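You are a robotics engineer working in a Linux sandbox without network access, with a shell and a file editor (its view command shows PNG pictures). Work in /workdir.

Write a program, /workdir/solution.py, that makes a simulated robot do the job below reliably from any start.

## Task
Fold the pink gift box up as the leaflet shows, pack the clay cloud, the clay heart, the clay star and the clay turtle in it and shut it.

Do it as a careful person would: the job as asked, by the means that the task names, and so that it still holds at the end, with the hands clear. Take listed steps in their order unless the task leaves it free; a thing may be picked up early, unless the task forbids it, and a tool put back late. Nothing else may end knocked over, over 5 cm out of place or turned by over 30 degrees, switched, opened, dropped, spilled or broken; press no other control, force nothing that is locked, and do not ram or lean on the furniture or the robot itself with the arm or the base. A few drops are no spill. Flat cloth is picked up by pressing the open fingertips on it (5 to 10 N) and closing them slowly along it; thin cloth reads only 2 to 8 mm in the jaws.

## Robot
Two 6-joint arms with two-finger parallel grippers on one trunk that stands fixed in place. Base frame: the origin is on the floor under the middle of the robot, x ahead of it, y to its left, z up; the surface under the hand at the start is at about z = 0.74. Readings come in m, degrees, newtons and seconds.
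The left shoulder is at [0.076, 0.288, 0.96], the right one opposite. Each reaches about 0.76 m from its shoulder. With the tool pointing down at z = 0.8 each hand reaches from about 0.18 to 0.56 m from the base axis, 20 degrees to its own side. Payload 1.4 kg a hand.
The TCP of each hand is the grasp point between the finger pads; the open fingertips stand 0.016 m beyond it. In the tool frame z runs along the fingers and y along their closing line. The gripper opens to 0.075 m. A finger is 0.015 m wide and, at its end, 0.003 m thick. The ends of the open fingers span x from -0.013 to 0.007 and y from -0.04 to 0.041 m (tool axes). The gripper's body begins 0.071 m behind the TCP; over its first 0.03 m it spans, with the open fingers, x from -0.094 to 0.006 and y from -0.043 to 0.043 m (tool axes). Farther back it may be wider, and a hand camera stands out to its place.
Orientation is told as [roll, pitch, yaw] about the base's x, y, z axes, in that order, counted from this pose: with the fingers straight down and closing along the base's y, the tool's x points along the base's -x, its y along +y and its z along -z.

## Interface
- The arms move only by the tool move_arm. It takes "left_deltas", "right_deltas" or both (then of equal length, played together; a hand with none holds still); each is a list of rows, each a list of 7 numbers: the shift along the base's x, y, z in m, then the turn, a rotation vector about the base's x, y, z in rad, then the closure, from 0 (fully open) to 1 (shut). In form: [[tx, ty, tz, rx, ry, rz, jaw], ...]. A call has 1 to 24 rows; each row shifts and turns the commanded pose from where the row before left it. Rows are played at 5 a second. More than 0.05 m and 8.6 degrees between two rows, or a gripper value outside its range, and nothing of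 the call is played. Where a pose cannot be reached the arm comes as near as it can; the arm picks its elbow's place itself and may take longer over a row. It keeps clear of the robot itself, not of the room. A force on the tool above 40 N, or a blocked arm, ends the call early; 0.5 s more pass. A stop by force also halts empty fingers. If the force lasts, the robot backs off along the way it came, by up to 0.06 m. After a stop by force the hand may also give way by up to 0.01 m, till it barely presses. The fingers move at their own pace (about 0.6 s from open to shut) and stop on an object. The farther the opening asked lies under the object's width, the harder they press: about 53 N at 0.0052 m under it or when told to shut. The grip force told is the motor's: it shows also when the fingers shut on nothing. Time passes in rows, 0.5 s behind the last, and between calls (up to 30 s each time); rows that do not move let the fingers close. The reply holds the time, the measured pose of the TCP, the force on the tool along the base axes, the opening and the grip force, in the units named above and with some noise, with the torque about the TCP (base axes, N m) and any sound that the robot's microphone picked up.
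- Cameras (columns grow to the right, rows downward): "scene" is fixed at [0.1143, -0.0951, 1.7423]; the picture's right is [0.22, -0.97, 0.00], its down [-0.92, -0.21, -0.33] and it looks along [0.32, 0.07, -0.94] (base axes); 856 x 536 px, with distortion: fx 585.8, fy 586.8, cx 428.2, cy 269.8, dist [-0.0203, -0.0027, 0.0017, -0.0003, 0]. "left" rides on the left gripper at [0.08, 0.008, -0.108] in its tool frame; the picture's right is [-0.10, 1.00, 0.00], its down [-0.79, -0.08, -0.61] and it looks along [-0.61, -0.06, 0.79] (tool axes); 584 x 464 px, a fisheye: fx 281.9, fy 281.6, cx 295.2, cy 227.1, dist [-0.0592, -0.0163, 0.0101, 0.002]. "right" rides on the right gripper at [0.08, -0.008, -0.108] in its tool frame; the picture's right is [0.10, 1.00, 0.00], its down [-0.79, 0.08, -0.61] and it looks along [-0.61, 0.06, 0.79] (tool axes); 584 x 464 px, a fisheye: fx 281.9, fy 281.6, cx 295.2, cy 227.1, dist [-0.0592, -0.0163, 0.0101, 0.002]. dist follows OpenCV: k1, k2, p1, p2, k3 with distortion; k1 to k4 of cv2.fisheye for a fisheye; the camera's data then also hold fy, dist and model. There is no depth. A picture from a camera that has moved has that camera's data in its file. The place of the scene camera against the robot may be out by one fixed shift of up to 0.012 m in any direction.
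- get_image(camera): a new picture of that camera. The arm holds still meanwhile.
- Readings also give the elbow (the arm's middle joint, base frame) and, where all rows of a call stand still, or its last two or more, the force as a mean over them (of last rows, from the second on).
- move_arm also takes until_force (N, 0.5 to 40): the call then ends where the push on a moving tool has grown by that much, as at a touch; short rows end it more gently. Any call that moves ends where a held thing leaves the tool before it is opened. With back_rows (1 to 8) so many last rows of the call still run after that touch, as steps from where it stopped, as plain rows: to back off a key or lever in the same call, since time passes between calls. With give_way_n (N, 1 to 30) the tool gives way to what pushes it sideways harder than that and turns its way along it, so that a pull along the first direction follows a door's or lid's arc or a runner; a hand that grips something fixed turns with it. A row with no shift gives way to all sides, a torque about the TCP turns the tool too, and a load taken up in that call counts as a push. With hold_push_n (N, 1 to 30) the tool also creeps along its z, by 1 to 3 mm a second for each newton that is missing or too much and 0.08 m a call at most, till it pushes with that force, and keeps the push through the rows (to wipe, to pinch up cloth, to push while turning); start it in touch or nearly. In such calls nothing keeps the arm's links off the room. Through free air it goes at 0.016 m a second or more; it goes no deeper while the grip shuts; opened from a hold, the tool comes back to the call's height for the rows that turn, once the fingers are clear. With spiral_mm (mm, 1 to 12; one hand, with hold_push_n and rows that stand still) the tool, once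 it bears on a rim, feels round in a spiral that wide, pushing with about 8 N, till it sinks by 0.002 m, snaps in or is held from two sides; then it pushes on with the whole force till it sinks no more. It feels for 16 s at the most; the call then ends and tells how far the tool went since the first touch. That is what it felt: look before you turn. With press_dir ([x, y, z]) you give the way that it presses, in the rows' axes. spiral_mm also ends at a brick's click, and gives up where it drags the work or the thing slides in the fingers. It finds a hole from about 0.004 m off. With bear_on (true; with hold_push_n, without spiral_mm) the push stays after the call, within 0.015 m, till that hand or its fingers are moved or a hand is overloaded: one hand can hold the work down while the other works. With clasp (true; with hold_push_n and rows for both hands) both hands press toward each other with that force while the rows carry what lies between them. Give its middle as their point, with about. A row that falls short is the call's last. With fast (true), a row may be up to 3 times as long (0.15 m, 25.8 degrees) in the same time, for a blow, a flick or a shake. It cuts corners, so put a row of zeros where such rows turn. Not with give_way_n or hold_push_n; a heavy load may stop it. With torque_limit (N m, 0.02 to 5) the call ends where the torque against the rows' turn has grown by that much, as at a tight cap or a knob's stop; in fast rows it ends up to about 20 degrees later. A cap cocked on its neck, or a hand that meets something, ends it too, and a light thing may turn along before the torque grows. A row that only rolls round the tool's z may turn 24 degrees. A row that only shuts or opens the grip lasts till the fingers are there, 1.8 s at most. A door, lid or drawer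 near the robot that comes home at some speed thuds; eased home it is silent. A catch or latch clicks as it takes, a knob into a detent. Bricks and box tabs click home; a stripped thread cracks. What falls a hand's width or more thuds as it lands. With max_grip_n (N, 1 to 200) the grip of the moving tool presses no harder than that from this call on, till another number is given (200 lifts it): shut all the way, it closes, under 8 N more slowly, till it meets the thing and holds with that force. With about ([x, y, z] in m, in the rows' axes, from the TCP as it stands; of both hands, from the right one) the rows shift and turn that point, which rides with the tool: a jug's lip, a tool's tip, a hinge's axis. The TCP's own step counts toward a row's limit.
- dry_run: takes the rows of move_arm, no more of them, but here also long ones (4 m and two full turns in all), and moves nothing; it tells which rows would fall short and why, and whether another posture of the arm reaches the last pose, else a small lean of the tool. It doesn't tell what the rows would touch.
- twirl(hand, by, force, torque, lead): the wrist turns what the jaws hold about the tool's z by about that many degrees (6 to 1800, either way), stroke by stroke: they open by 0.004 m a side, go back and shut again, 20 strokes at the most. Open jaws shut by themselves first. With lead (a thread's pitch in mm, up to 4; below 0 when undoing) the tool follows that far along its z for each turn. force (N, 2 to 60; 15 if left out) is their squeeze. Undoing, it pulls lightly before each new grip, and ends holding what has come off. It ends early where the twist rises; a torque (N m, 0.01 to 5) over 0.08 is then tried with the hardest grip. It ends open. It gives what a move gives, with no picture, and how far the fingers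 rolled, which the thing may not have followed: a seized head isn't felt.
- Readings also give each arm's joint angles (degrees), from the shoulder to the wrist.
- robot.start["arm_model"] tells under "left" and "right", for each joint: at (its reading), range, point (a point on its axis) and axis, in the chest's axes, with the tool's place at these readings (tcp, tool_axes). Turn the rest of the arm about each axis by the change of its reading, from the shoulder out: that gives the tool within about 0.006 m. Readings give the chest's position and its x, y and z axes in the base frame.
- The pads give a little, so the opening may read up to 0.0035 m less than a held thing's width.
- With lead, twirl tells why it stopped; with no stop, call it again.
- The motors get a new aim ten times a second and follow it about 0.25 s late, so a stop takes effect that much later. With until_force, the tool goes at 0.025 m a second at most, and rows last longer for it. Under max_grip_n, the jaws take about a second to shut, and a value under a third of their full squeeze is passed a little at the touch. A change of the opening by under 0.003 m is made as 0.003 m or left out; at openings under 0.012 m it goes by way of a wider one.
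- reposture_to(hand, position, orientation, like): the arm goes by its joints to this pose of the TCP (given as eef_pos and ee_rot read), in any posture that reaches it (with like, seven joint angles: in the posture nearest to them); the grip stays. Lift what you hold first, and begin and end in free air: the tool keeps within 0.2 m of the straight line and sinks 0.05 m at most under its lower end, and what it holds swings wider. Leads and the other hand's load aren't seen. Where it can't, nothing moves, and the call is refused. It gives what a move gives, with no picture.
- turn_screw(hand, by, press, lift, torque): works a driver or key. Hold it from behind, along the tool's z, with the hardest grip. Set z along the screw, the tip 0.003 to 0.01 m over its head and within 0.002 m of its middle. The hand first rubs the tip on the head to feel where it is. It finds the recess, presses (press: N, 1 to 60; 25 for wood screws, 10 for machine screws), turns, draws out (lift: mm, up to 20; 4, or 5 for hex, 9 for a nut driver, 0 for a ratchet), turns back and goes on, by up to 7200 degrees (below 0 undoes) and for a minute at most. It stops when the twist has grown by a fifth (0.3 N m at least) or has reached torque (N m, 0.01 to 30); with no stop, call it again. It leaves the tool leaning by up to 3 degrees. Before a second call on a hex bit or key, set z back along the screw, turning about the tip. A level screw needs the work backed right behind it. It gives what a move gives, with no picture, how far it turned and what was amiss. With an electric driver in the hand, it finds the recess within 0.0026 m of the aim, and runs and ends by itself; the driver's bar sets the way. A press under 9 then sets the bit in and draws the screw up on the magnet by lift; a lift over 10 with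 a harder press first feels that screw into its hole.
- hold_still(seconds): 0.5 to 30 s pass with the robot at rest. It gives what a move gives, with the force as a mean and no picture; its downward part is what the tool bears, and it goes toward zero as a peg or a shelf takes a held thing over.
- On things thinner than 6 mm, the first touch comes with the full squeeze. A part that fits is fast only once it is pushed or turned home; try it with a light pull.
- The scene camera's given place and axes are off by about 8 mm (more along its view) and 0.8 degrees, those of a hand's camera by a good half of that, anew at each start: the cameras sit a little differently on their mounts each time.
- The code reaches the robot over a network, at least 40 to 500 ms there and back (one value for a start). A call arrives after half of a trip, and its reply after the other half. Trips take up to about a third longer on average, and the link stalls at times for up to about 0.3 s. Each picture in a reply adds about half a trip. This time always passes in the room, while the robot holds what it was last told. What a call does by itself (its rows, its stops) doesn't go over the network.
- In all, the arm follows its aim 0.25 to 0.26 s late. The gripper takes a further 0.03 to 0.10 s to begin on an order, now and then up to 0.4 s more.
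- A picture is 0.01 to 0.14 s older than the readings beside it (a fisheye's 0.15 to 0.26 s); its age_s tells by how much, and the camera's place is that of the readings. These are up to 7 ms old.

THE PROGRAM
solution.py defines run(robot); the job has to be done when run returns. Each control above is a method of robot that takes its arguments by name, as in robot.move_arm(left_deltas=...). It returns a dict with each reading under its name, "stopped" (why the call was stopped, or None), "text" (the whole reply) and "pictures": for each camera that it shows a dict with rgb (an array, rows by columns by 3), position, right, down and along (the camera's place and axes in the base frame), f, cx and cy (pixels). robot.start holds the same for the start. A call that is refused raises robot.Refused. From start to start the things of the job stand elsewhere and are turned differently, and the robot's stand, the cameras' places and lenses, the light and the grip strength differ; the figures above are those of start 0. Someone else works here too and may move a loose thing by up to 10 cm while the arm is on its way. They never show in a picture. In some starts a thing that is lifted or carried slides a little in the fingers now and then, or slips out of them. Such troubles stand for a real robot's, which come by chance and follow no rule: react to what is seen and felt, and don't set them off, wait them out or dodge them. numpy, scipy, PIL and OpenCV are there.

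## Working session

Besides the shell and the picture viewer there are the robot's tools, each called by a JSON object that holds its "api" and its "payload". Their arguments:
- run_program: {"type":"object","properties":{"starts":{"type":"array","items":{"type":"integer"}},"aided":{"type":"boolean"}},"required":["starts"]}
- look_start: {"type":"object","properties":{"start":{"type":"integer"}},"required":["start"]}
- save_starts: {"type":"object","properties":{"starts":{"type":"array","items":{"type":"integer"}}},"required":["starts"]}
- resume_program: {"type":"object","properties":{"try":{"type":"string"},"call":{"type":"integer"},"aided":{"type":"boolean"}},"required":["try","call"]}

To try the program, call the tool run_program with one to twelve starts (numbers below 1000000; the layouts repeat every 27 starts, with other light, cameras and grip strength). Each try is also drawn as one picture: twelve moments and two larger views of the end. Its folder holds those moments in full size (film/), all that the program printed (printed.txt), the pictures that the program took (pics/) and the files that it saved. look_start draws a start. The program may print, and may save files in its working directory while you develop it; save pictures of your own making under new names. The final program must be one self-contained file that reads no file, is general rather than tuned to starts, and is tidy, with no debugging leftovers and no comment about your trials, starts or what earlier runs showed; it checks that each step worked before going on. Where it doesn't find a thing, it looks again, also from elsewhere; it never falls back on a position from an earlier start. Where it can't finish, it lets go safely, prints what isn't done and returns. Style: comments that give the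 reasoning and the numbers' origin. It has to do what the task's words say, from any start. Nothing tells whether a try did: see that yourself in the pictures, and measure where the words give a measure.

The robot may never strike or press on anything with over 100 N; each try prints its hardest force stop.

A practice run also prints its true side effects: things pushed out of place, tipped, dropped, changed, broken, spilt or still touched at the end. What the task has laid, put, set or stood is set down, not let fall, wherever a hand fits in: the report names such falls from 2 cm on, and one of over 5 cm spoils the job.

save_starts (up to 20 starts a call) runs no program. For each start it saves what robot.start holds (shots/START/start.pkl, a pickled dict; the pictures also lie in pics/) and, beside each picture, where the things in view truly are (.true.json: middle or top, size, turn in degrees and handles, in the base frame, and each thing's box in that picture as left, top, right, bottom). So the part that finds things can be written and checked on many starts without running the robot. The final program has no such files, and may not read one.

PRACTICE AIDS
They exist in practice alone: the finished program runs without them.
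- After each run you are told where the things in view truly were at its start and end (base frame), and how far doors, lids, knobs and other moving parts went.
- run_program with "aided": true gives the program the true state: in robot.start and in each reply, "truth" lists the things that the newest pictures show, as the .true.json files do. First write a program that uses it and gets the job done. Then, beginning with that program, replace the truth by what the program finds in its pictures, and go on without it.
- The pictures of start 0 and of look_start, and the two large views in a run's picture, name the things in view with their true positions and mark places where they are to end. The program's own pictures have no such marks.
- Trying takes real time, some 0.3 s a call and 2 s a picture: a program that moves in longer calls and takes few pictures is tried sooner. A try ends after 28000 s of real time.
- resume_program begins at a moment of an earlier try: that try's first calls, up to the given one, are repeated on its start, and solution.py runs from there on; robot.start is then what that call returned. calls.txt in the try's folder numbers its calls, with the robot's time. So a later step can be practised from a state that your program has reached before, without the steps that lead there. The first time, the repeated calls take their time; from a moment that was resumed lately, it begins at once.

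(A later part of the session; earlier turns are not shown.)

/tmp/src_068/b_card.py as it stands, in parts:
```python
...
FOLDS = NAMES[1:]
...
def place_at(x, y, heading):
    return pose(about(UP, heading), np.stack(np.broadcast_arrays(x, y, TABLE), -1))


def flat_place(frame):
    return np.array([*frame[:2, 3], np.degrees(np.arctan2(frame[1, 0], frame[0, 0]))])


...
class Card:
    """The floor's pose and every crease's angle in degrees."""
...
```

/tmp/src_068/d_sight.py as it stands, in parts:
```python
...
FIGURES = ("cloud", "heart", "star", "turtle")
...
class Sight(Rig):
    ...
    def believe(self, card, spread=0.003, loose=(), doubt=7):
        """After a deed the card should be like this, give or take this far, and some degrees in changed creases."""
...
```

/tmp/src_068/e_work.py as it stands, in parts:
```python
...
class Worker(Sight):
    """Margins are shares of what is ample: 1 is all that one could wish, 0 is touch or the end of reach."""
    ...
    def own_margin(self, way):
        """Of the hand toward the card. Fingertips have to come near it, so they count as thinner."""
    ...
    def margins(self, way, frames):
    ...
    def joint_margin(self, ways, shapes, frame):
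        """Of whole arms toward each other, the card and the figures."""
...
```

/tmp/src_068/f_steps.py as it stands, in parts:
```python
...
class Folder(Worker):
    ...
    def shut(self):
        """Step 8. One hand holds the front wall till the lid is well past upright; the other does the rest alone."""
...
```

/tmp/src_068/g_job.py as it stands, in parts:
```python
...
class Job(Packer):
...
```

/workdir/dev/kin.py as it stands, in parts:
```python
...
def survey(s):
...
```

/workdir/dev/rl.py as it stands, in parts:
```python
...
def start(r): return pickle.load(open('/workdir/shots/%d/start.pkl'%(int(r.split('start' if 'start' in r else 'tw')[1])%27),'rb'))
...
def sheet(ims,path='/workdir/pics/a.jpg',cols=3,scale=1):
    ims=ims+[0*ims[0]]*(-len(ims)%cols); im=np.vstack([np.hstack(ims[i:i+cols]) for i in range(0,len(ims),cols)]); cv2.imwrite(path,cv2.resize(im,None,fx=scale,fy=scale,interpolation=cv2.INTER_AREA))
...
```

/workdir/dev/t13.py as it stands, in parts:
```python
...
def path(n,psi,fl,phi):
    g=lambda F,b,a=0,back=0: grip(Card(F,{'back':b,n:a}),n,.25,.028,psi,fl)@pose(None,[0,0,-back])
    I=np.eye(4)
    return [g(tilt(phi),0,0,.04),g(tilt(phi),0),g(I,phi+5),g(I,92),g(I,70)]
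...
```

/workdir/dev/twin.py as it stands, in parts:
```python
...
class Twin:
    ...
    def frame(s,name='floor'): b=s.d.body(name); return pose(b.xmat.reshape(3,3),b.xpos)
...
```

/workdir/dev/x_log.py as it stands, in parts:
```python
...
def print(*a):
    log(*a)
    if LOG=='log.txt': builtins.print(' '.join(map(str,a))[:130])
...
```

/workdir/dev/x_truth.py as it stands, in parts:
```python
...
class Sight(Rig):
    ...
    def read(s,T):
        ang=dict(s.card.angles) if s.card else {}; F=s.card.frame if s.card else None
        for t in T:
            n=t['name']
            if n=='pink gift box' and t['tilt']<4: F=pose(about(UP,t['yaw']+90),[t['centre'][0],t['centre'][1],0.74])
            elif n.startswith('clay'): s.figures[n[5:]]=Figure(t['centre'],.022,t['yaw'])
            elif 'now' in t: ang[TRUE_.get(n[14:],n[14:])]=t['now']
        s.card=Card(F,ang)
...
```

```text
The box is folded, packed and shut.

start 89: the program ran to its end; ended at 1440 s after 692 calls; force stops 0; side effects: none; picture: runs/068_start89/film.png
truly, at the start (base frame, m): pink gift box middle [0.397, 0.055, 0.741], turned -116.0 degrees; clay cloud middle [0.445, 0.261, 0.749], turned -111.0 degrees; pink gift box inside top [0.399, 0.054, 0.743], turned -116.0 degrees; clay heart middle [0.334, 0.28, 0.749], turned -35.0 degrees; clay star middle [0.606, -0.211, 0.749], turned 177.0 degrees; clay turtle middle [0.757, -0.126, 0.749], turned 41.0 degrees; pink gift box left front ear middle [0.344, 0.193, 0.741], turned to -0.0 degrees (shut 90.0, open 0.0); pink gift box left side middle [0.441, 0.147, 0.741], turned to -0.0 degrees (shut 90.0, open 0.0); pink gift box front wall middle [0.3, 0.101, 0.741], turned to -0.0 degrees (shut 90.0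, open 0.0); pink gift box wall top middle [0.274, 0.113, 0.741], turned to -0.0 degrees (shut 90.0, open 0.0); pink gift box inner wall middle [0.248, 0.126, 0.741], turned to 0.0 degrees (shut 90.0, open 0.0); pink gift box right front ear middle [0.256, 0.009, 0.741], turned to -0.0 degrees (shut 90.0, open 0.0); pink gift box left back ear middle [0.537, 0.101, 0.741], turned to 0.0 degrees (shut 90.0, open 0.0); pink gift box right side middle [0.353, -0.037, 0.741], turned to -0.0 degrees (shut 90.0, open 0.0); pink gift box back wall middle [0.494, 0.008, 0.741], turned to -0.0 degrees (shut 90.0, open 0.0); pink gift box right back ear middle [0.449, -0.083, 0.741], turned to 0.0 degrees (shut 90.0, open 0.0)
truly, at the end (base frame, m): pink gift box middle [0.388, 0.126, 0.741], turned -35.0 degrees; pink gift box left lid wing middle [0.332, 0.17, 0.771], turned to 92.1 degrees (shut 90.0, open 0.0); pink gift box left side middle [0.325, 0.17, 0.767], turned to 90.4 degrees (shut 90.0, open 0.0); pink gift box lid middle [0.392, 0.131, 0.791], turned to 93.5 degrees (shut 90.0, open 0.0); pink gift box back wall middle [0.436, 0.193, 0.767], turned to 87.6 degrees (shut 90.0, open 0.0); pink gift box wall top middle [0.342, 0.062, 0.793], turned to 88.2 degrees (shut 90.0, open 0.0); pink gift box lid flap middle [0.347, 0.068, 0.769], turned to 86.2 degrees (shut 90.0, open 0.0); pink gift box inner wall middle [0.344, 0.065, 0.768], turned to 91.0 degrees (shut 90.0, open 0.0); pink gift box right back ear middle [0.472, 0.162, 0.767], turned to 89.4 degrees (shut 90.0, open 0.0); pink gift box front wall middle [0.34, 0.059, 0.767], turned to 89.4 degrees (shut 90.0, open 0.0); pink gift box right side middle [0.45, 0.081, 0.767], turned to 89.6 degrees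 (shut 90.0, open 0.0)
truly, parts that move: pink gift box left front ear turns from 90 (shut) to 0 (open) degrees: -0 at the start, -26.9 to 141.4 on the way, 89.6 at the end; pink gift box left side turns from 90 (shut) to 0 (open) degrees: -0 at the start, -0 to 147.8 on the way, 90.4 at the end; pink gift box front wall turns from 90 (shut) to 0 (open) degrees: -0 at the start, -4.3 to 90.8 on the way, 89.4 at the end; pink gift box wall top turns from 90 (shut) to 0 (open) degrees: -0 at the start, -0 to 97.9 on the way, 88.2 at the end; pink gift box inner wall turns from 90 (shut) to 0 (open) degrees: 0 at the start, 0 to 106 on the way, 91 at the end; pink gift box right front ear turns from 90 (shut) to 0 (open) degrees: -0 at the start, -27.9 to 141.5 on the way, 89.6 at the end; pink gift box left back ear turns from 90 (shut) to 0 (open) degrees: 0 at the start, -27.3 to 149.6 on the way, 89.5 at the end; pink gift box right side turns from 90 (shut) to 0 (open) degrees: -0 at the start, -0 to 148.5 on the way, 89.6 at the end
Trouble in putting the star aside: stopped in row 1 (right hand): the held thing left the tool; the commanded pose is now the measured one
The box is folded, packed and shut.

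start 91: the program ran to its end; ended at 1361 s after 621 calls; force stops 0; side effects: none; picture: runs/068_start91/film.png
truly, at the start (base frame, m): pink gift box middle [0.394, -0.111, 0.741], turned -95.0 degrees; clay cloud middle [0.327, 0.147, 0.749], turned 72.0 degrees; pink gift box inside top [0.396, -0.111, 0.743], turned -95.0 degrees; clay heart middle [0.469, 0.308, 0.749], turned 124.0 degrees; clay star middle [0.545, -0.301, 0.749], turned -6.0 degrees; clay turtle middle [0.653, -0.307, 0.749], turned 171.0 degrees; pink gift box left front ear middle [0.297, 0.001, 0.741], turned to -0.0 degrees (shut 90.0, open 0.0); pink gift box left side middle [0.404, -0.009, 0.741], turned to -0.0 degrees (shut 90.0, open 0.0); pink gift box wall top middle [0.259, -0.098, 0.741], turned to -0.0 degrees (shut 90.0, open 0.0); pink gift box inner wall middle [0.23, -0.095, 0.741], turned to 0.0 degrees (shut 90.0, open 0.0); pink gift box front wall middle [0.287, -0.1, 0.741], turned to -0.0 degrees (shut 90.0, open 0.0); pink gift box right front ear middle [0.278, -0.202, 0.741], turned to -0.0 degrees (shut 90.0, open 0.0); pink gift box left back ear middle [0.51, -0.019, 0.741], turned to 0.0 degrees (shut 90.0, open 0.0); pink gift box right side middle [0.385, -0.212, 0.741], turned to -0.0 degrees (shut 90.0, open 0.0); pink gift box back wall middle [0.501, -0.121, 0.741], turned to -0.0 degrees (shut 90.0, open 0.0); pink gift box right back ear middle [0.491, -0.222, 0.741], turned to 0.0 degrees (shut 90.0, open 0.0)
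truly, at the end (base frame, m): pink gift box middle [0.368, 0.073, 0.741], turned -41.0 degrees; pink gift box inside top [0.369, 0.074, 0.743], turned -41.0 degrees; pink gift box left side middle [0.311, 0.123, 0.767], turned to 89.9 degrees (shut 90.0, open 0.0); pink gift box left lid wing middle [0.317, 0.123, 0.769], turned to 92.7 degrees (shut 90.0, open 0.0); pink gift box back wall middle [0.422, 0.135, 0.767], turned to 88.8 degrees (shut 90.0, open 0.0); pink gift box lid middle [0.372, 0.078, 0.789], turned to 93.6 degrees (shut 90.0, open 0.0); pink gift box wall top middle [0.317, 0.014, 0.793], turned to 83.1 degrees (shut 90.0, open 0.0); pink gift box lid flap middle [0.322, 0.02, 0.765], turned to 86.4 degrees (shut 90.0, open 0.0); pink gift box inner wall middle [0.319, 0.017, 0.768], turned to 96.0 degrees (shut 90.0, open 0.0); pink gift box front wall middle [0.314, 0.011, 0.767], turned to 89.5 degrees (shut 90.0, open 0.0); pink gift box right lid wing middle [0.424, 0.029, 0.769], turned to 92.0 degrees (shut 90.0, open 0.0); pink gift box right side middle [0.426, 0.023, 0.767], turned to 89.6 degrees (shut 90.0, open 0.0)
truly, parts that move: pink gift box left front ear turns from 90 (shut) to 0 (open) degrees: -0 at the start, -11.9 to 140.3 on the way, 89.6 at the end; pink gift box left side turns from 90 (shut) to 0 (open) degrees: -0 at the start, -0 to 140.3 on the way, 89.9 at the end; pink gift box wall top turns from 90 (shut) to 0 (open) degrees: -0 at the start, -0 to 97.6 on the way, 83.1 at the end; pink gift box inner wall turns from 90 (shut) to 0 (open) degrees: 0 at the start, 0 to 107.9 on the way, 96 at the end; pink gift box front wall turns from 90 (shut) to 0 (open) degrees: -0 at the start, -5.4 to 91.7 on the way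, 89.5 at the end; pink gift box right front ear turns from 90 (shut) to 0 (open) degrees: -0 at the start, -25 to 140.3 on the way, 89.6 at the end; pink gift box left back ear turns from 90 (shut) to 0 (open) degrees: 0 at the start, -11.8 to 152 on the way, 89.6 at the end; pink gift box right side turns from 90 (shut) to 0 (open) degrees: -0 at the start, -0.1 to 147.2 on the way, 89.6 at the end
Trouble in shutting the lid: no way to reach it
The box is folded, packed and shut.

start 93: the program ran to its end; ended at 1333 s after 671 calls; force stops 0; side effects: none; picture: runs/068_start93/film.png
truly, at the start (base frame, m): pink gift box middle [0.406, -0.143, 0.741], turned -85.0 degrees; clay cloud middle [0.368, 0.254, 0.749], turned 153.0 degrees; pink gift box inside top [0.408, -0.143, 0.743], turned -85.0 degrees; clay heart middle [0.412, 0.124, 0.749], turned 179.0 degrees; clay star middle [0.576, -0.316, 0.749], turned 61.0 degrees; clay turtle middle [0.459, -0.327, 0.749], turned 26.0 degrees; pink gift box right front ear middle [0.307, -0.253, 0.741], turned to -0.0 degrees (shut 90.0, open 0.0); pink gift box right side middle [0.414, -0.245, 0.741], turned to -0.0 degrees (shut 90.0, open 0.0); pink gift box front wall middle [0.299, -0.152, 0.741], turned to -0.0 degrees (shut 90.0, open 0.0); pink gift box wall top middle [0.27, -0.154, 0.741], turned to -0.0 degrees (shut 90.0, open 0.0); pink gift box inner wall middle [0.242, -0.156, 0.741], turned to 0.0 degrees (shut 90.0, open 0.0); pink gift box left front ear middle [0.291, -0.05, 0.741], turned to -0.0 degrees (shut 90.0, open 0.0); pink gift box left side middle [0.398, -0.041, 0.741], turned to -0.0 degrees (shut 90.0, open 0.0); pink gift box right back ear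 middle [0.521, -0.236, 0.741], turned to 0.0 degrees (shut 90.0, open 0.0); pink gift box back wall middle [0.513, -0.134, 0.741], turned to -0.0 degrees (shut 90.0, open 0.0); pink gift box left back ear middle [0.504, -0.033, 0.741], turned to 0.0 degrees (shut 90.0, open 0.0)
truly, at the end (base frame, m): pink gift box right lid wing middle [0.31, -0.151, 0.77], turned to 91.4 degrees (shut 90.0, open 0.0); pink gift box right side middle [0.304, -0.151, 0.767], turned to 89.6 degrees (shut 90.0, open 0.0); pink gift box lid middle [0.368, -0.108, 0.79], turned to 94.1 degrees (shut 90.0, open 0.0); pink gift box back wall middle [0.415, -0.167, 0.767], turned to 87.6 degrees (shut 90.0, open 0.0); pink gift box wall top middle [0.314, -0.042, 0.793], turned to 86.7 degrees (shut 90.0, open 0.0); pink gift box lid flap middle [0.319, -0.048, 0.767], turned to 85.6 degrees (shut 90.0, open 0.0); pink gift box inner wall middle [0.316, -0.045, 0.768], turned to 92.5 degrees (shut 90.0, open 0.0); pink gift box front wall middle [0.312, -0.039, 0.767], turned to 89.4 degrees (shut 90.0, open 0.0); pink gift box left side middle [0.423, -0.055, 0.767], turned to 90.1 degrees (shut 90.0, open 0.0); box leaflet middle [0.636, 0.275, 0.873], turned -84.0 degrees
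truly, parts that move: pink gift box right front ear turns from 90 (shut) to 0 (open) degrees: -0 at the start, -18.5 to 141.7 on the way, 89.6 at the end; pink gift box right side turns from 90 (shut) to 0 (open) degrees: -0 at the start, -0 to 141.9 on the way, 89.6 at the end; pink gift box front wall turns from 90 (shut) to 0 (open) degrees: -0 at the start, -2.5 to 90.9 on the way, 89.4 at the end; pink gift box wall top turns from 90 (shut) to 0 (open) degrees: -0 at the start, -0 to 97 on the way, 86.7 at the end; pink gift box inner wall turns from 90 (shut) to 0 (open) degrees: 0 at the start, -0.7 to 110.9 on the way, 92.5 at the end; pink gift box left front ear turns from 90 (shut) to 0 (open) degrees: -0 at the start, -31.4 to 142.1 on the way, 89.6 at the end; pink gift box left side turns from 90 (shut) to 0 (open) degrees: -0 at the start, -0 to 149.5 on the way, 90.1 at the end; pink gift box right back ear turns from 90 (shut) to 0 (open) degrees: 0 at the start, -18.5 to 148.8 on the way, 89.4 at the end
Trouble in putting the star aside: stopped in row 1 (right hand): the held thing left the tool; the commanded pose is now the measured one
The box is folded, packed and shut.

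start 95: the program ran to its end; ended at 1652 s after 811 calls; force stops 0; side effects: none; picture: runs/068_start95/film.png
truly, at the start (base frame, m): pink gift box middle [0.396, -0.045, 0.741], turned -121.0 degrees; clay cloud middle [0.522, 0.106, 0.749], turned 26.0 degrees; pink gift box inside top [0.398, -0.046, 0.743], turned -121.0 degrees; clay heart middle [0.409, 0.23, 0.749], turned 1.0 degrees; clay star middle [0.632, -0.314, 0.749], turned 129.0 degrees; clay turtle middle [0.765, -0.162, 0.749], turned -39.0 degrees; pink gift box right side middle [0.344, -0.132, 0.741], turned to -0.0 degrees (shut 90.0, open 0.0); pink gift box right back ear middle [0.435, -0.187, 0.741], turned to 0.0 degrees (shut 90.0, open 0.0); pink gift box left front ear middle [0.357, 0.098, 0.741], turned to -0.0 degrees (shut 90.0, open 0.0); pink gift box right front ear middle [0.252, -0.076, 0.741], turned to -0.0 degrees (shut 90.0, open 0.0); pink gift box back wall middle [0.488, -0.101, 0.741], turned to -0.0 degrees (shut 90.0, open 0.0); pink gift box inner wall middle [0.256, 0.04, 0.741], turned to 0.0 degrees (shut 90.0, open 0.0); pink gift box wall top middle [0.28, 0.026, 0.741], turned to -0.0 degrees (shut 90.0, open 0.0); pink gift box front wall middle [0.305, 0.011, 0.741], turned to -0.0 degrees (shut 90.0, open 0.0); pink gift box right lid wing middle [0.531, -0.234, 0.741], turned to 0.0 degrees (shut 90.0, open 0.0); pink gift box left side middle [0.449, 0.042, 0.741], turned to -0.0 degrees (shut 90.0, open 0.0)
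truly, at the end (base frame, m): pink gift box right lid wing middle [0.339, -0.171, 0.771], turned to 91.4 degrees (shut 90.0, open 0.0); pink gift box right side middle [0.333, -0.171, 0.767], turned to 90.5 degrees (shut 90.0, open 0.0); pink gift box lid middle [0.396, -0.128, 0.791], turned to 93.8 degrees (shut 90.0, open 0.0); pink gift box right front ear middle [0.305, -0.092, 0.767], turned to 89.6 degrees (shut 90.0, open 0.0); pink gift box back wall middle [0.444, -0.186, 0.767], turned to 87.6 degrees (shut 90.0, open 0.0); pink gift box wall top middle [0.342, -0.062, 0.793], turned to 82.9 degrees (shut 90.0, open 0.0); pink gift box lid flap middle [0.347, -0.068, 0.768], turned to 85.9 degrees (shut 90.0, open 0.0); pink gift box inner wall middle [0.344, -0.065, 0.768], turned to 96.2 degrees (shut 90.0, open 0.0); pink gift box front wall middle [0.339, -0.059, 0.767], turned to 89.5 degrees (shut 90.0, open 0.0); pink gift box left side middle [0.45, -0.074, 0.767], turned to 91.1 degrees (shut 90.0, open 0.0); box leaflet middle [0.707, 0.248, 0.873], turned -102.0 degrees
truly, parts that move: pink gift box right side turns from 90 (shut) to 0 (open) degrees: -0 at the start, -0 to 149.6 on the way, 90.5 at the end; pink gift box right back ear turns from 90 (shut) to 0 (open) degrees: 0 at the start, -32.2 to 150.2 on the way, 89.5 at the end; pink gift box left front ear turns from 90 (shut) to 0 (open) degrees: -0 at the start, -28 to 141.3 on the way, 89.6 at the end; pink gift box right front ear turns from 90 (shut) to 0 (open) degrees: -0 at the start, -31.7 to 141.7 on the way, 89.6 at the end; pink gift box back wall turns from 90 (shut) to 0 (open) degrees: -0 at the start, -0 to 90.5 on the way, 87.6 at the end; pink gift box inner wall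 turns from 90 (shut) to 0 (open) degrees: 0 at the start, 0 to 110.4 on the way, 96.2 at the end; pink gift box wall top turns from 90 (shut) to 0 (open) degrees: -0 at the start, -0 to 98.6 on the way, 82.9 at the end; pink gift box front wall turns from 90 (shut) to 0 (open) degrees: -0 at the start, -5.6 to 90.8 on the way, 89.5 at the end
Trouble in packing the star: the star is not in the left hand
Trouble in shutting the lid: the lid's end is not in the fork
The box is folded, packed and shut.

start 96: the program ran to its end; ended at 1177 s after 577 calls; force stops 0; side effects: none; picture: runs/068_start96/film.png
truly, at the start (base frame, m): pink gift box middle [0.391, -0.077, 0.741], turned -80.0 degrees; clay cloud middle [0.441, 0.287, 0.749], turned 59.0 degrees; pink gift box inside top [0.393, -0.077, 0.743], turned -80.0 degrees; clay heart middle [0.538, 0.203, 0.749], turned -160.0 degrees; clay star middle [0.724, -0.168, 0.749], turned -41.0 degrees; clay turtle middle [0.531, -0.236, 0.749], turned -69.0 degrees; pink gift box left side middle [0.373, 0.024, 0.741], turned to -0.0 degrees (shut 90.0, open 0.0); pink gift box left front ear middle [0.268, 0.005, 0.741], turned to -0.0 degrees (shut 90.0, open 0.0); pink gift box front wall middle [0.286, -0.096, 0.741], turned to -0.0 degrees (shut 90.0, open 0.0); pink gift box right front ear middle [0.304, -0.196, 0.741], turned to -0.0 degrees (shut 90.0, open 0.0); pink gift box wall top middle [0.257, -0.101, 0.741], turned to -0.0 degrees (shut 90.0, open 0.0); pink gift box inner wall middle [0.229, -0.106, 0.741], turned to 0.0 degrees (shut 90.0, open 0.0); pink gift box left back ear middle [0.478, 0.042, 0.741], turned to 0.0 degrees (shut 90.0, open 0.0); pink gift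 box right side middle [0.409, -0.177, 0.741], turned to -0.0 degrees (shut 90.0, open 0.0); pink gift box back wall middle [0.497, -0.058, 0.741], turned to -0.0 degrees (shut 90.0, open 0.0); pink gift box right back ear middle [0.514, -0.158, 0.741], turned to 0.0 degrees (shut 90.0, open 0.0)
truly, at the end (base frame, m): pink gift box middle [0.43, 0.029, 0.742], turned -139.0 degrees; clay cloud middle [0.441, 0.287, 0.749], turned 59.0 degrees; pink gift box inside top [0.431, 0.027, 0.743], turned -139.0 degrees; clay star middle [0.429, 0.403, 0.749], turned 124.0 degrees; pink gift box inner wall middle [0.322, 0.153, 0.742], turned to 0.2 degrees (shut 90.0, open 0.0); pink gift box wall top middle [0.34, 0.131, 0.742], turned to 0.4 degrees (shut 90.0, open 0.0); pink gift box left front ear middle [0.421, 0.164, 0.767], turned to -5.3 degrees (shut 90.0, open 0.0); pink gift box front wall middle [0.359, 0.109, 0.742], turned to -0.4 degrees (shut 90.0, open 0.0); pink gift box right front ear middle [0.335, 0.056, 0.773], turned to 81.3 degrees (shut 90.0, open 0.0); pink gift box right back ear middle [0.438, -0.106, 0.766], turned to -1.9 degrees (shut 90.0, open 0.0); pink gift box right lid wing middle [0.5, -0.191, 0.752], turned to 0.0 degrees (shut 90.0, open 0.0); pink gift box right side middle [0.368, -0.025, 0.767], turned to 77.5 degrees (shut 90.0, open 0.0); pink gift box left side middle [0.49, 0.081, 0.767], turned to 82.8 degrees (shut 90.0, open 0.0); pink gift box lid middle [0.567, -0.129, 0.752], turned to -1.7 degrees (shut 90.0, open 0.0); pink gift box back wall middle [0.5, -0.052, 0.744], turned to 5.8 degrees (shut 90.0, open 0.0)
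truly, parts that move: pink gift box left side turns from 90 (shut) to 0 (open) degrees: -0 at the start, -0 to 143.1 on the way, 82.8 at the end; pink gift box left front ear turns from 90 (shut) to 0 (open) degrees: -0 at the start, -19.3 to 0.8 on the way, -5.3 at the end; pink gift box front wall turns from 90 (shut) to 0 (open) degrees: -0 at the start, -0.4 to 4.4 on the way, -0.4 at the end; pink gift box right front ear turns from 90 (shut) to 0 (open) degrees: -0 at the start, -25.5 to 142.1 on the way, 81.3 at the end; pink gift box wall top turns from 90 (shut) to 0 (open) degrees: -0 at the start, -0 to 0.5 on the way, 0.4 at the end; pink gift box inner wall turns from 90 (shut) to 0 (open) degrees: 0 at the start, 0 to 0.3 on the way, 0.2 at the end; pink gift box left back ear turns from 90 (shut) to 0 (open) degrees: 0 at the start, -19.3 to 0.2 on the way, -7.2 at the end; pink gift box right side turns from 90 (shut) to 0 (open) degrees: -0 at the start, -1.5 to 147.3 on the way, 77.5 at the end
Trouble in putting the star aside: stopped in row 1 (right hand): the held thing left the tool; the commanded pose is now the measured one
Trouble in folding 3 ears: stopped in row 5 (right hand): the held thing left the tool; the commanded pose is now the measured one
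Trouble in folding 3 ears: stopped in row 11 (right hand): the held thing left the tool; the commanded pose is now the measured one
Trouble in folding 3 ears: stopped in row 5 (right hand): the held thing left the tool; the commanded pose is now the measured one
Trouble in folding 3 ears: stopped in row 10 (right hand): the held thing left the tool; the commanded pose is now the measured one
Trouble in folding 3 ears: stopped in row 9 (right hand): the held thing left the tool; the commanded pose is now the measured one
Trouble in folding 3 ears: stopped in row 9 (right hand): the held thing left the tool; the commanded pose is now the measured one
Trouble in folding 3 ears: stopped in row 6 (right hand): the held thing left the tool; the commanded pose is now the measured one
Not done: folding 3 ears, and what follows it.

start 98: the program ran to its end; ended at 1549 s after 731 calls; force stops 0; side effects: none; picture: runs/068_start98/film.png
truly, at the start (base frame, m): pink gift box middle [0.313, -0.11, 0.741], turned -106.0 degrees; clay cloud middle [0.481, 0.097, 0.749], turned -7.0 degrees; pink gift box inside top [0.315, -0.11, 0.743], turned -106.0 degrees; clay heart middle [0.399, 0.048, 0.749], turned -7.0 degrees; clay star middle [0.595, -0.299, 0.749], turned 74.0 degrees; clay turtle middle [0.248, -0.301, 0.749], turned -80.0 degrees; pink gift box right back ear middle [0.388, -0.237, 0.741], turned to 0.0 degrees (shut 90.0, open 0.0); pink gift box right side middle [0.285, -0.208, 0.741], turned to -0.0 degrees (shut 90.0, open 0.0); pink gift box left front ear middle [0.238, 0.018, 0.741], turned to -0.0 degrees (shut 90.0, open 0.0); pink gift box left side middle [0.341, -0.012, 0.741], turned to -0.0 degrees (shut 90.0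, open 0.0); pink gift box right lid wing middle [0.492, -0.257, 0.741], turned to 0.0 degrees (shut 90.0, open 0.0); pink gift box back wall middle [0.416, -0.139, 0.741], turned to -0.0 degrees (shut 90.0, open 0.0); pink gift box front wall middle [0.21, -0.08, 0.741], turned to -0.0 degrees (shut 90.0, open 0.0); pink gift box wall top middle [0.182, -0.072, 0.741], turned to -0.0 degrees (shut 90.0, open 0.0); pink gift box inner wall middle [0.155, -0.064, 0.741], turned to 0.0 degrees (shut 90.0, open 0.0); pink gift box right front ear middle [0.182, -0.178, 0.741], turned to -0.0 degrees (shut 90.0, open 0.0)
truly, at the end (base frame, m): pink gift box middle [0.422, -0.035, 0.741], turned 25.0 degrees; clay cloud middle [0.402, -0.073, 0.752], turned 81.0 degrees; pink gift box inside top [0.421, -0.033, 0.743], turned 25.0 degrees; clay heart middle [0.441, 0.002, 0.752], turned -3.0 degrees; clay star middle [0.463, -0.04, 0.752], turned -151.0 degrees; clay turtle middle [0.383, -0.024, 0.752], turned -3.0 degrees; pink gift box lid flap middle [0.317, 0.193, 0.869], turned to 72.2 degrees (shut 90.0, open 0.0); pink gift box lid middle [0.342, 0.138, 0.809], turned to -0.9 degrees (shut 90.0, open 0.0); pink gift box left lid wing middle [0.281, 0.101, 0.827], turned to 92.8 degrees (shut 90.0, open 0.0); pink gift box right lid wing middle [0.41, 0.161, 0.827], turned to 92.6 degrees (shut 90.0, open 0.0); pink gift box left side middle [0.353, -0.067, 0.767], turned to 90.3 degrees (shut 90.0, open 0.0); pink gift box wall top middle [0.455, -0.106, 0.793], turned to 86.1 degrees (shut 90.0, open 0.0); pink gift box back wall middle [0.379, 0.059, 0.755], turned to 32.3 degrees (shut 90.0, open 0.0); pink gift box front wall middle [0.457, -0.109, 0.767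], turned to 89.5 degrees (shut 90.0, open 0.0); pink gift box inner wall middle [0.454, -0.103, 0.768], turned to 93.1 degrees (shut 90.0, open 0.0); pink gift box left back ear middle [0.346, 0.017, 0.767], turned to 88.7 degrees (shut 90.0, open 0.0)
truly, parts that move: pink gift box right back ear turns from 90 (shut) to 0 (open) degrees: 0 at the start, -24.4 to 149 on the way, 87.7 at the end; pink gift box right side turns from 90 (shut) to 0 (open) degrees: -0 at the start, -0 to 145.2 on the way, 89.9 at the end; pink gift box left front ear turns from 90 (shut) to 0 (open) degrees: -0 at the start, -33.7 to 141.4 on the way, 89.6 at the end; pink gift box left side turns from 90 (shut) to 0 (open) degrees: -0 at the start, -0 to 150.1 on the way, 90.3 at the end; pink gift box right lid wing turns from 90 (shut) to 0 (open) degrees: 0 at the start, 0 to 156.3 on the way, 92.6 at the end; pink gift box back wall turns from 90 (shut) to 0 (open) degrees: -0 at the start, -0.8 to 35 on the way, 32.3 at the end; pink gift box front wall turns from 90 (shut) to 0 (open) degrees: -0 at the start, -2 to 90.7 on the way, 89.5 at the end; pink gift box wall top turns from 90 (shut) to 0 (open) degrees: -0 at the start, -0.9 to 96.7 on the way, 86.1 at the end
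Trouble in raising the first side: the blank slips off the finger
Trouble in shutting the lid: no way to reach it
Trouble in shutting the lid: no way to reach it
Trouble in shutting the lid: no way to reach it
Trouble in shutting the lid: no way to reach it
Trouble in shutting the lid: no way to reach it
Trouble in shutting the lid: no way to reach it
Trouble in shutting the lid: no way to reach it
Not done: shutting the lid, and what follows it.
```

View /workdir/runs/068_start96/film.png

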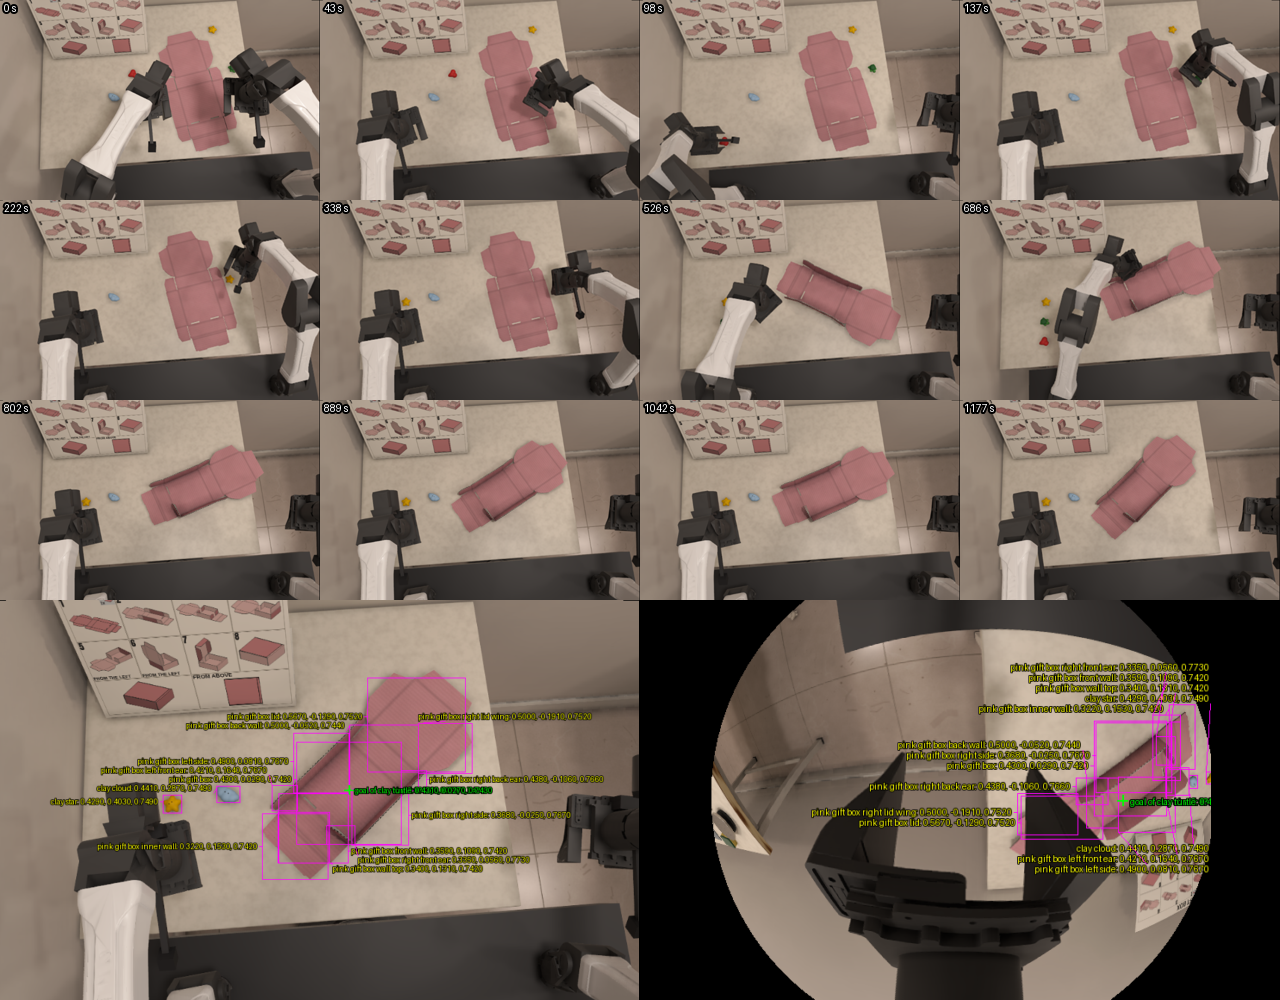

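```bash
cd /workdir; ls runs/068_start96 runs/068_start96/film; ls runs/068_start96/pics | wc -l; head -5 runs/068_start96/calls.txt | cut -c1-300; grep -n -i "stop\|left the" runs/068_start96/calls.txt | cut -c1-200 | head
```

```text
runs/068_start96:
calls.txt
film
film.png
pics
printed.txt
solution.py

runs/068_start96/film:
00_0s.png
01_43s.png
02_98s.png
03_137s.png
04_222s.png
05_338s.png
06_526s.png
07_686s.png
08_802s.png
09_889s.png
10_1042s.png
11_1177s.png
160
1 2.7 s move_arm
2 5.2 s move_arm
3 5.4 s get_image
4 8.1 s move_arm
5 9.3 s hold_still
```

```bash
cd /workdir; awk '$1>=395' runs/068_start96/calls.txt | awk '{printf "%s:%s:%s ", $1, $2, substr($4,1,1)}'; echo; ls runs/068_start96/pics | grep png | tr '\n' ' '; cat dev/v7.py
```

```text
395:823.3:d 396:825.5:d 397:827.0:d 398:830.9:m 399:832.1:h 400:832.3:g 401:834.1:m 402:835.1:m 403:837.6:m 404:839.7:m 405:840.5:m 406:842.2:m 407:843.9:m 408:845.6:m 409:846.8:h 410:846.9:g 411:848.7:m 412:849.7:m 413:852.2:m 414:853.1:m 415:856.4:m 416:857.5:h 417:857.7:g 418:859.7:m 419:862.3:m 420:865.9:m 421:869.2:m 422:870.1:m 423:871.0:m 424:872.7:m 425:874.2:m 426:875.0:m 427:876.1:m 428:877.0:m 429:878.6:m 430:880.5:m 431:884.5:m 432:889.0:m 433:889.1:g 434:894.5:m 435:895.7:h 436:895.9:g 437:898.9:m 438:901.6:m 439:902.8:h 440:902.9:g 441:906.1:m 442:915.5:d 443:918.0:d 444:919.7:d 445:923.1:m 446:924.2:h 447:924.4:g 448:926.1:m 449:927.2:m 450:928.3:m 451:930.8:m 452:932.4:m 453:933.3:m 454:937.0:m 455:938.2:h 456:938.3:g 457:940.2:m 458:941.3:m 459:944.2:m 460:947.7:m 461:950.1:m 462:951.0:m 463:951.9:m 464:953.5:m 465:955.4:m 466:956.3:m 467:957.4:m 468:958.3:m 469:960.0:m 470:961.9:m 471:965.4:m 472:968.3:m 473:968.4:g 474:973.4:m 475:974.5:h 476:974.7:g 477:977.6:m 478:980.3:m 479:981.5:h 480:981.6:g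 481:984.5:m 482:990.8:d 483:992.5:d 484:993.8:d 485:997.5:m 486:998.7:h 487:998.8:g 488:1000.5:m 489:1003.2:m 490:1004.7:m 491:1005.7:m 492:1009.2:m 493:1010.3:h 494:1010.5:g 495:1013.0:m 496:1014.0:m 497:1016.9:m 498:1020.9:m 499:1023.6:m 500:1024.4:m 501:1025.3:m 502:1027.0:m 503:1028.6:m 504:1029.5:m 505:1031.0:m 506:1031.9:m 507:1033.5:m 508:1035.2:m 509:1038.9:m 510:1041.8:m 511:1042.0:g 512:1046.5:m 513:1047.6:h 514:1047.8:g 515:1050.7:m 516:1053.4:m 517:1054.5:h 518:1054.7:g 519:1057.7:m 520:1063.7:d 521:1065.8:d 522:1067.3:d 523:1071.0:m 524:1072.2:h 525:1072.4:g 526:1074.1:m 527:1075.2:m 528:1077.6:m 529:1079.3:m 530:1080.2:m 531:1083.5:m 532:1084.7:h 533:1084.8:g 534:1086.8:m 535:1089.9:m 536:1093.8:m 537:1096.1:m 538:1096.9:m 539:1097.8:m 540:1099.5:m 541:1101.2:m 542:1102.0:m 543:1103.1:m 544:1104.0:m 545:1105.6:m 546:1107.1:m 547:1110.4:m 548:1113.3:m 549:1113.5:g 550:1117.8:m 551:1118.9:h 552:1119.0:g 553:1121.9:m 554:1124.8:m 555:1126.0:h 556:1126.1:g 557:1129.1:m 558:1137.3:m 559:1138.5:h 560:1138.6:g 561:1140.3:m 562:1141.4:m 563:1142.4:m 564:1144.9:m 565:1146.5:m 566:1152.0:m 567:1153.6:m 568:1161.3:h 569:1163.6:m 570:1167.2:m 571:1168.1:m 572:1169.0:m 573:1169.9:m 574:1170.7:m 575:1172.4:m 576:1173.9:m 577:1177.2:m 
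000_left.png 000_right.png 000_scene.png 004_scene.png 007_left.png 011_left.png 015_left.png 018_left.png 022_left.png 026_left.png 031_right.png 035_right.png 039_right.png 042_right.png 046_right.png 050_right.png 055_left.png 071_left.png 077_right.png 081_right.png 092_right.png 095_right.png 110_right.png 115_left.png 131_left.png 136_right.png 146_right.png 150_right.png 162_scene.png 165_left.png 169_right.png 174_right.png 191_right.png 195_left.png 209_left.png 215_right.png 218_left.png 255_left.png 283_left.png 296_right.png 302_left.png 314_left.png 325_left.png 334_left.png 341_right.png 357_scene.png 360_left.png 364_right.png 371_left.png 379_right.png 396_scene.png 399_left.png 403_right.png 410_left.png 420_right.png 436_scene.png 439_left.png 443_right.png 450_left.png 461_left.png 468_right.png 485_scene.png 488_left.png 492_right.png 499_left.png 509_right.png 526_scene.png 529_left.png 533_right.png 540_left.png 547_right.png 565_scene.png 568_left.png 572_right.png 579_left.png 587_right.png 604_scene.png 607_left.png 611_right.png 615_left.png import sys; exec(open('/workdir/dev/rl.py').read())
ims=[]
for a in sys.argv[1:]:
    r,n=a.split(':'); L=logs(r)
    for e in L['looks']:
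        if e['n']==int(n):
            im=cv2.resize(cv2.imread(e['file']),(584,464)); cv2.putText(im,a,(4,18),0,.6,(0,255,255),2); ims.append(im)
sheet(ims,cols=min(3,len(ims)))
```

```bash
cd /workdir; cat > dev/v8.py <<'E'
import sys; exec(open('/workdir/dev/rl.py').read())
ims=[]
for a in sys.argv[2:]:
    f=glob.glob(f'/workdir/runs/{sys.argv[1]}/pics/{int(a):03d}_*.png')[0]; im=cv2.resize(cv2.imread(f),(584,464)); cv2.putText(im,os.path.basename(f),(4,18),0,.6,(0,255,255),2); ims.append(im)
sheet(ims,cols=min(3,len(ims)))
E
python3 dev/v8.py 068_start96 450 461 468 499 509 587
```

```text
Traceback (most recent call last):
  File "/workdir/dev/v8.py", line 4, in <module>
    f=glob.glob(f'/workdir/runs/{sys.argv[1]}/pics/{int(a):03d}_*.png')[0]; im=cv2.resize(cv2.imread(f),(584,464)); cv2.putText(im,os.path.basename(f),(4,18),0,.6,(0,255,255),2); ims.append(im)
                                                                                                                                   ^^
NameError: name 'os' is not defined. Did you forget to import 'os'?
```

View /workdir/pics/a.jpg

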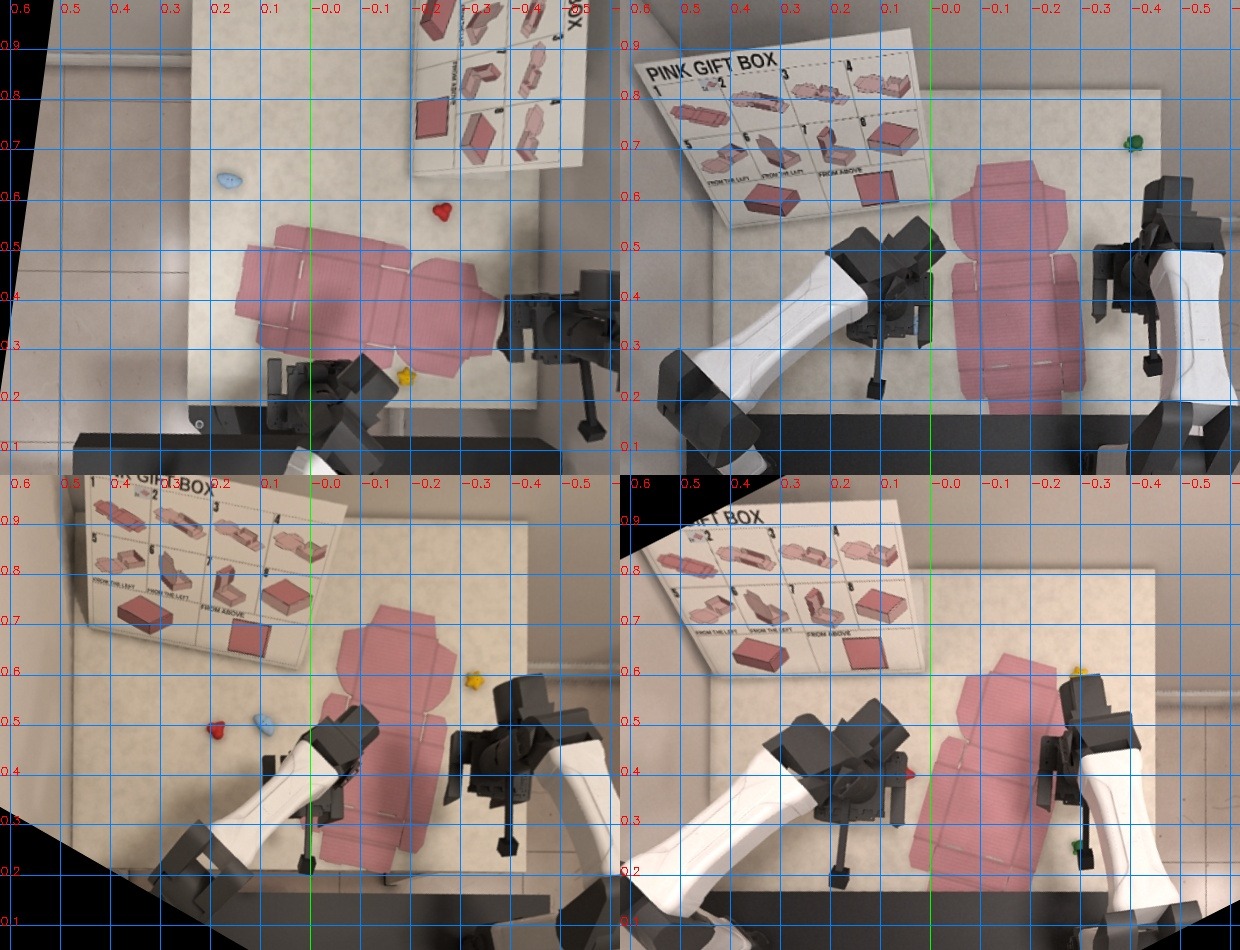

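```bash
cd /workdir; sed -i 's/^import sys;/import sys,os;/' dev/v8.py; python3 dev/v8.py 068_start96 450 461 468 499 509 587
```

```text
(no output)
```

View /workdir/pics/a.jpg

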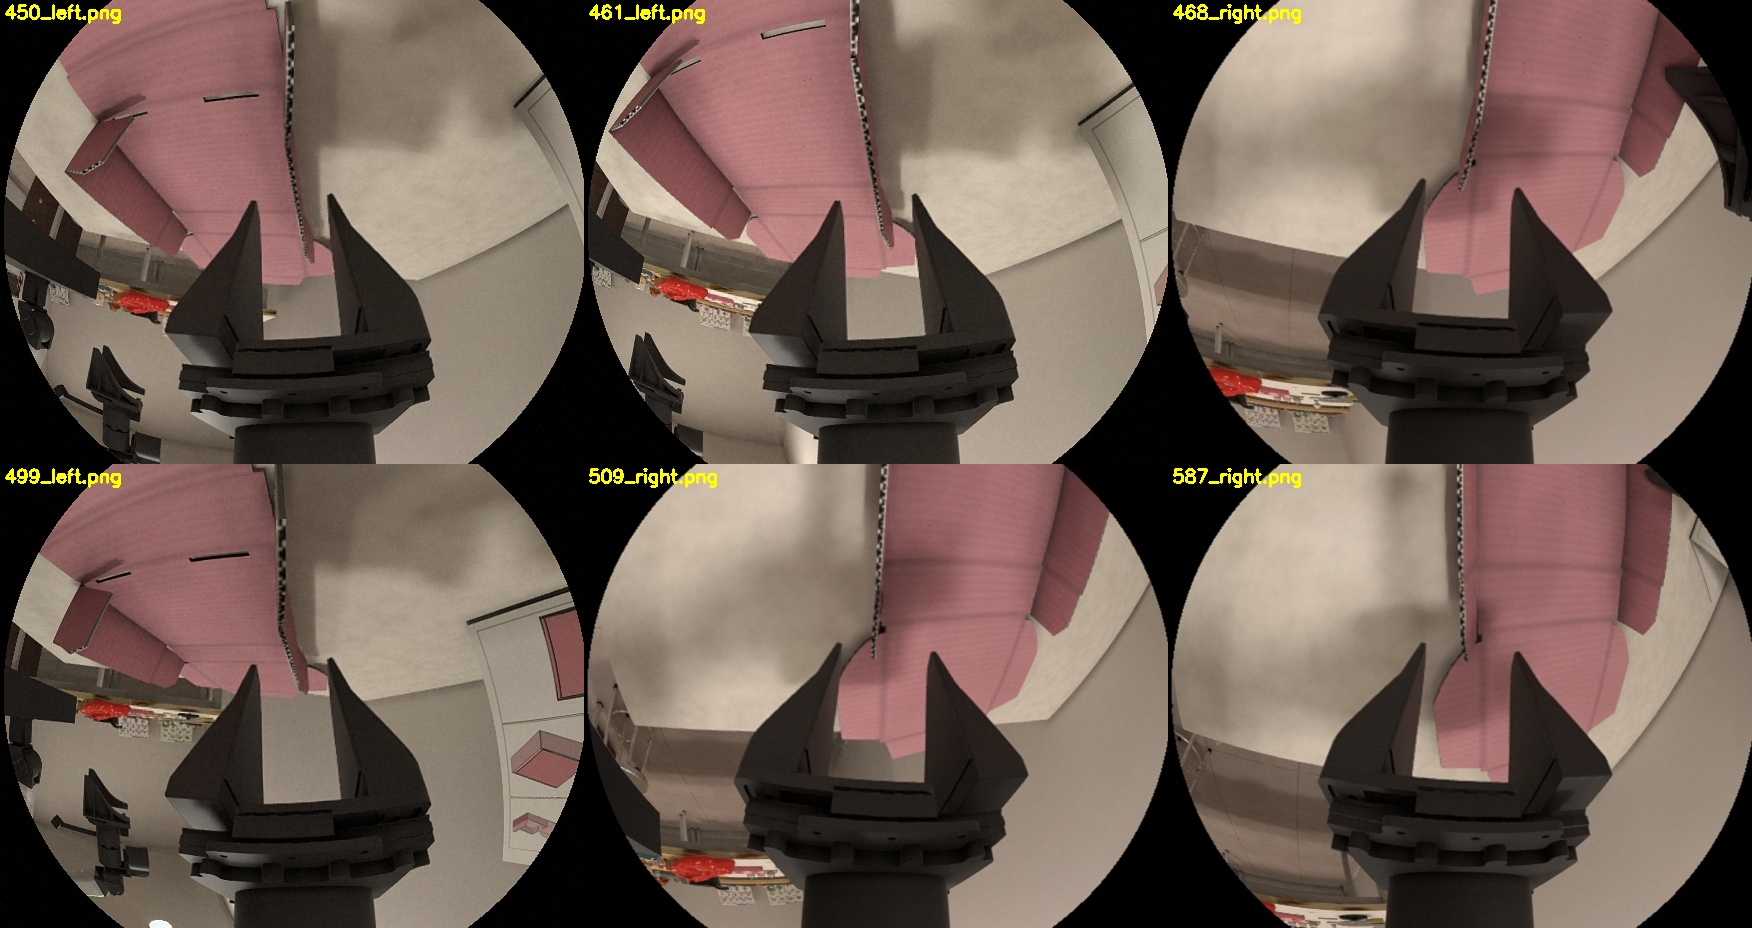

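```bash
cd /workdir; cat dev/diag.py | head -30; cat > dev/k2.py <<'E'
"""shut planning over back angles: k2.py"""
import sys; sys.argv=sys.argv[:1]+[a for a in sys.argv[1:]]
ARGS=sys.argv[1:]; sys.argv=sys.argv[:1]
exec(open('/workdir/dev/kin.py').read())
class Got(Exception): pass
def bring(s,p): raise Got(p)
Worker.bring=bring
for N,back,lid,x,y,h in eval(ARGS[0]):
    S=Job(types.SimpleNamespace(start=start('x_start%d'%N),Refused=KeyError)); S.rows=0; S.survey(); S.heard='click'; S.taken=set(FIGURES)
    S.believe(Card(place_at(x,y,h),dict.fromkeys(FOLDS,90)|dict(back=back,lid=lid,flap=72,**{'left wing':92,'right wing':92}))); t=time.time()
    try: S.shut()
    except Got as g:
        p=g.args[0]; st=p.way.stance; print(N,back,lid,h,'score %.2f own %.2f'%(p.score,S.own_margin(p.way)),p.way.arm.name,st.facing,st.lean,st.along,flat_place(p.frame).round(2),'jm %.2f'%S.joint_margin([p.way,p.helper],p.way.shapes,p.frame),'m %.2f %.2f'%(S.margins(p.way,p.frame[None])[0],S.margins(p.helper,p.frame[None])[0]),'%.0fs'%(time.time()-t))
    except Trouble as e: print(N,back,lid,h,e)
E
python3 dev/k2.py "[(98,b,0,.422,-.035,115) for b in (50,45,40,36,32,28,22)]"
```

```text
def diag(s,p):
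    w,h,fr=p.way,p.helper,p.frame
    _p('PLAN',w.arm.name,'score %.2f'%p.score,'cost %.2f'%w.cost,flat_place(fr).round(2),'own %.2f'%s.own_margin(w),'reach',[round(float(s.margin(w.arm,fr@t)[0]),2) for t in w.tools],'joint %.2f'%s.joint_margin([w,h] if h else [w],w.shapes,fr), 'grip',hasattr(w,'grip') and (inverse(PANELS[w.name].axes)@w.grip@shift(TIP))[:3,[0,2,3]].T.round(3).tolist(),'back',[round(x.angles['back']) for x in w.shapes])
    if h: _p('   helper',h.cost,'%.2f'%s.margins(h,fr[None])[0],'taking %.2f'%(s.taking_margin(h,fr) if h.wall else 9))
    for n,sh in enumerate(w.shapes):
        A=[x.arm.balls(x.arm.solve(fr@x.tools[n%len(x.tools)])[0],hand_balls(x.openings[n%len(x.tools)])) for x in ([w,h] if h else [w])]
        st=moved(A[0][A[0][:,3]>.0095],inverse(fr)); st[:,3]-=.009*(st[:,3]<.013); d={k:sh.clearance(st,[m for m in NAMES if m!=k]) for k in NAMES}; k=min(d,key=d.get)
        _p('   ',n,k,round(d[k]*1e3),'apart',h and round(apart(*A)*1e3),'spare',round(float(w.arm.spare(fr@w.tools[n]))))
_b=Worker.bring
def bring(s,p):
    if O.get('diag') in s.name: diag(s,p)
    _b(s,p)
Worker.bring=bring
98 50 0 115 score -0.47 own 1.00 right 1 36 -0.02 [  0.36   0.   -35.  ] jm 0.12 m 0.73 1.00 5s
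98 45 0 115 score -0.47 own 1.00 right 1 36 -0.02 [  0.36   0.02 -35.  ] jm 0.12 m 0.65 0.90 5s
98 40 0 115 score -0.48 own 1.00 right 1 36 -0.02 [  0.36   0.04 -35.  ] jm 0.12 m 0.31 0.62 4s
98 36 0 115 score -0.55 own 1.00 right 1 36 -0.02 [  0.36   0.04 -35.  ] jm 0.12 m 0.05 0.62 4s
98 32 0 115 no way to reach it
98 28 0 115 no way to reach it
98 22 0 115 no way to reach it
```

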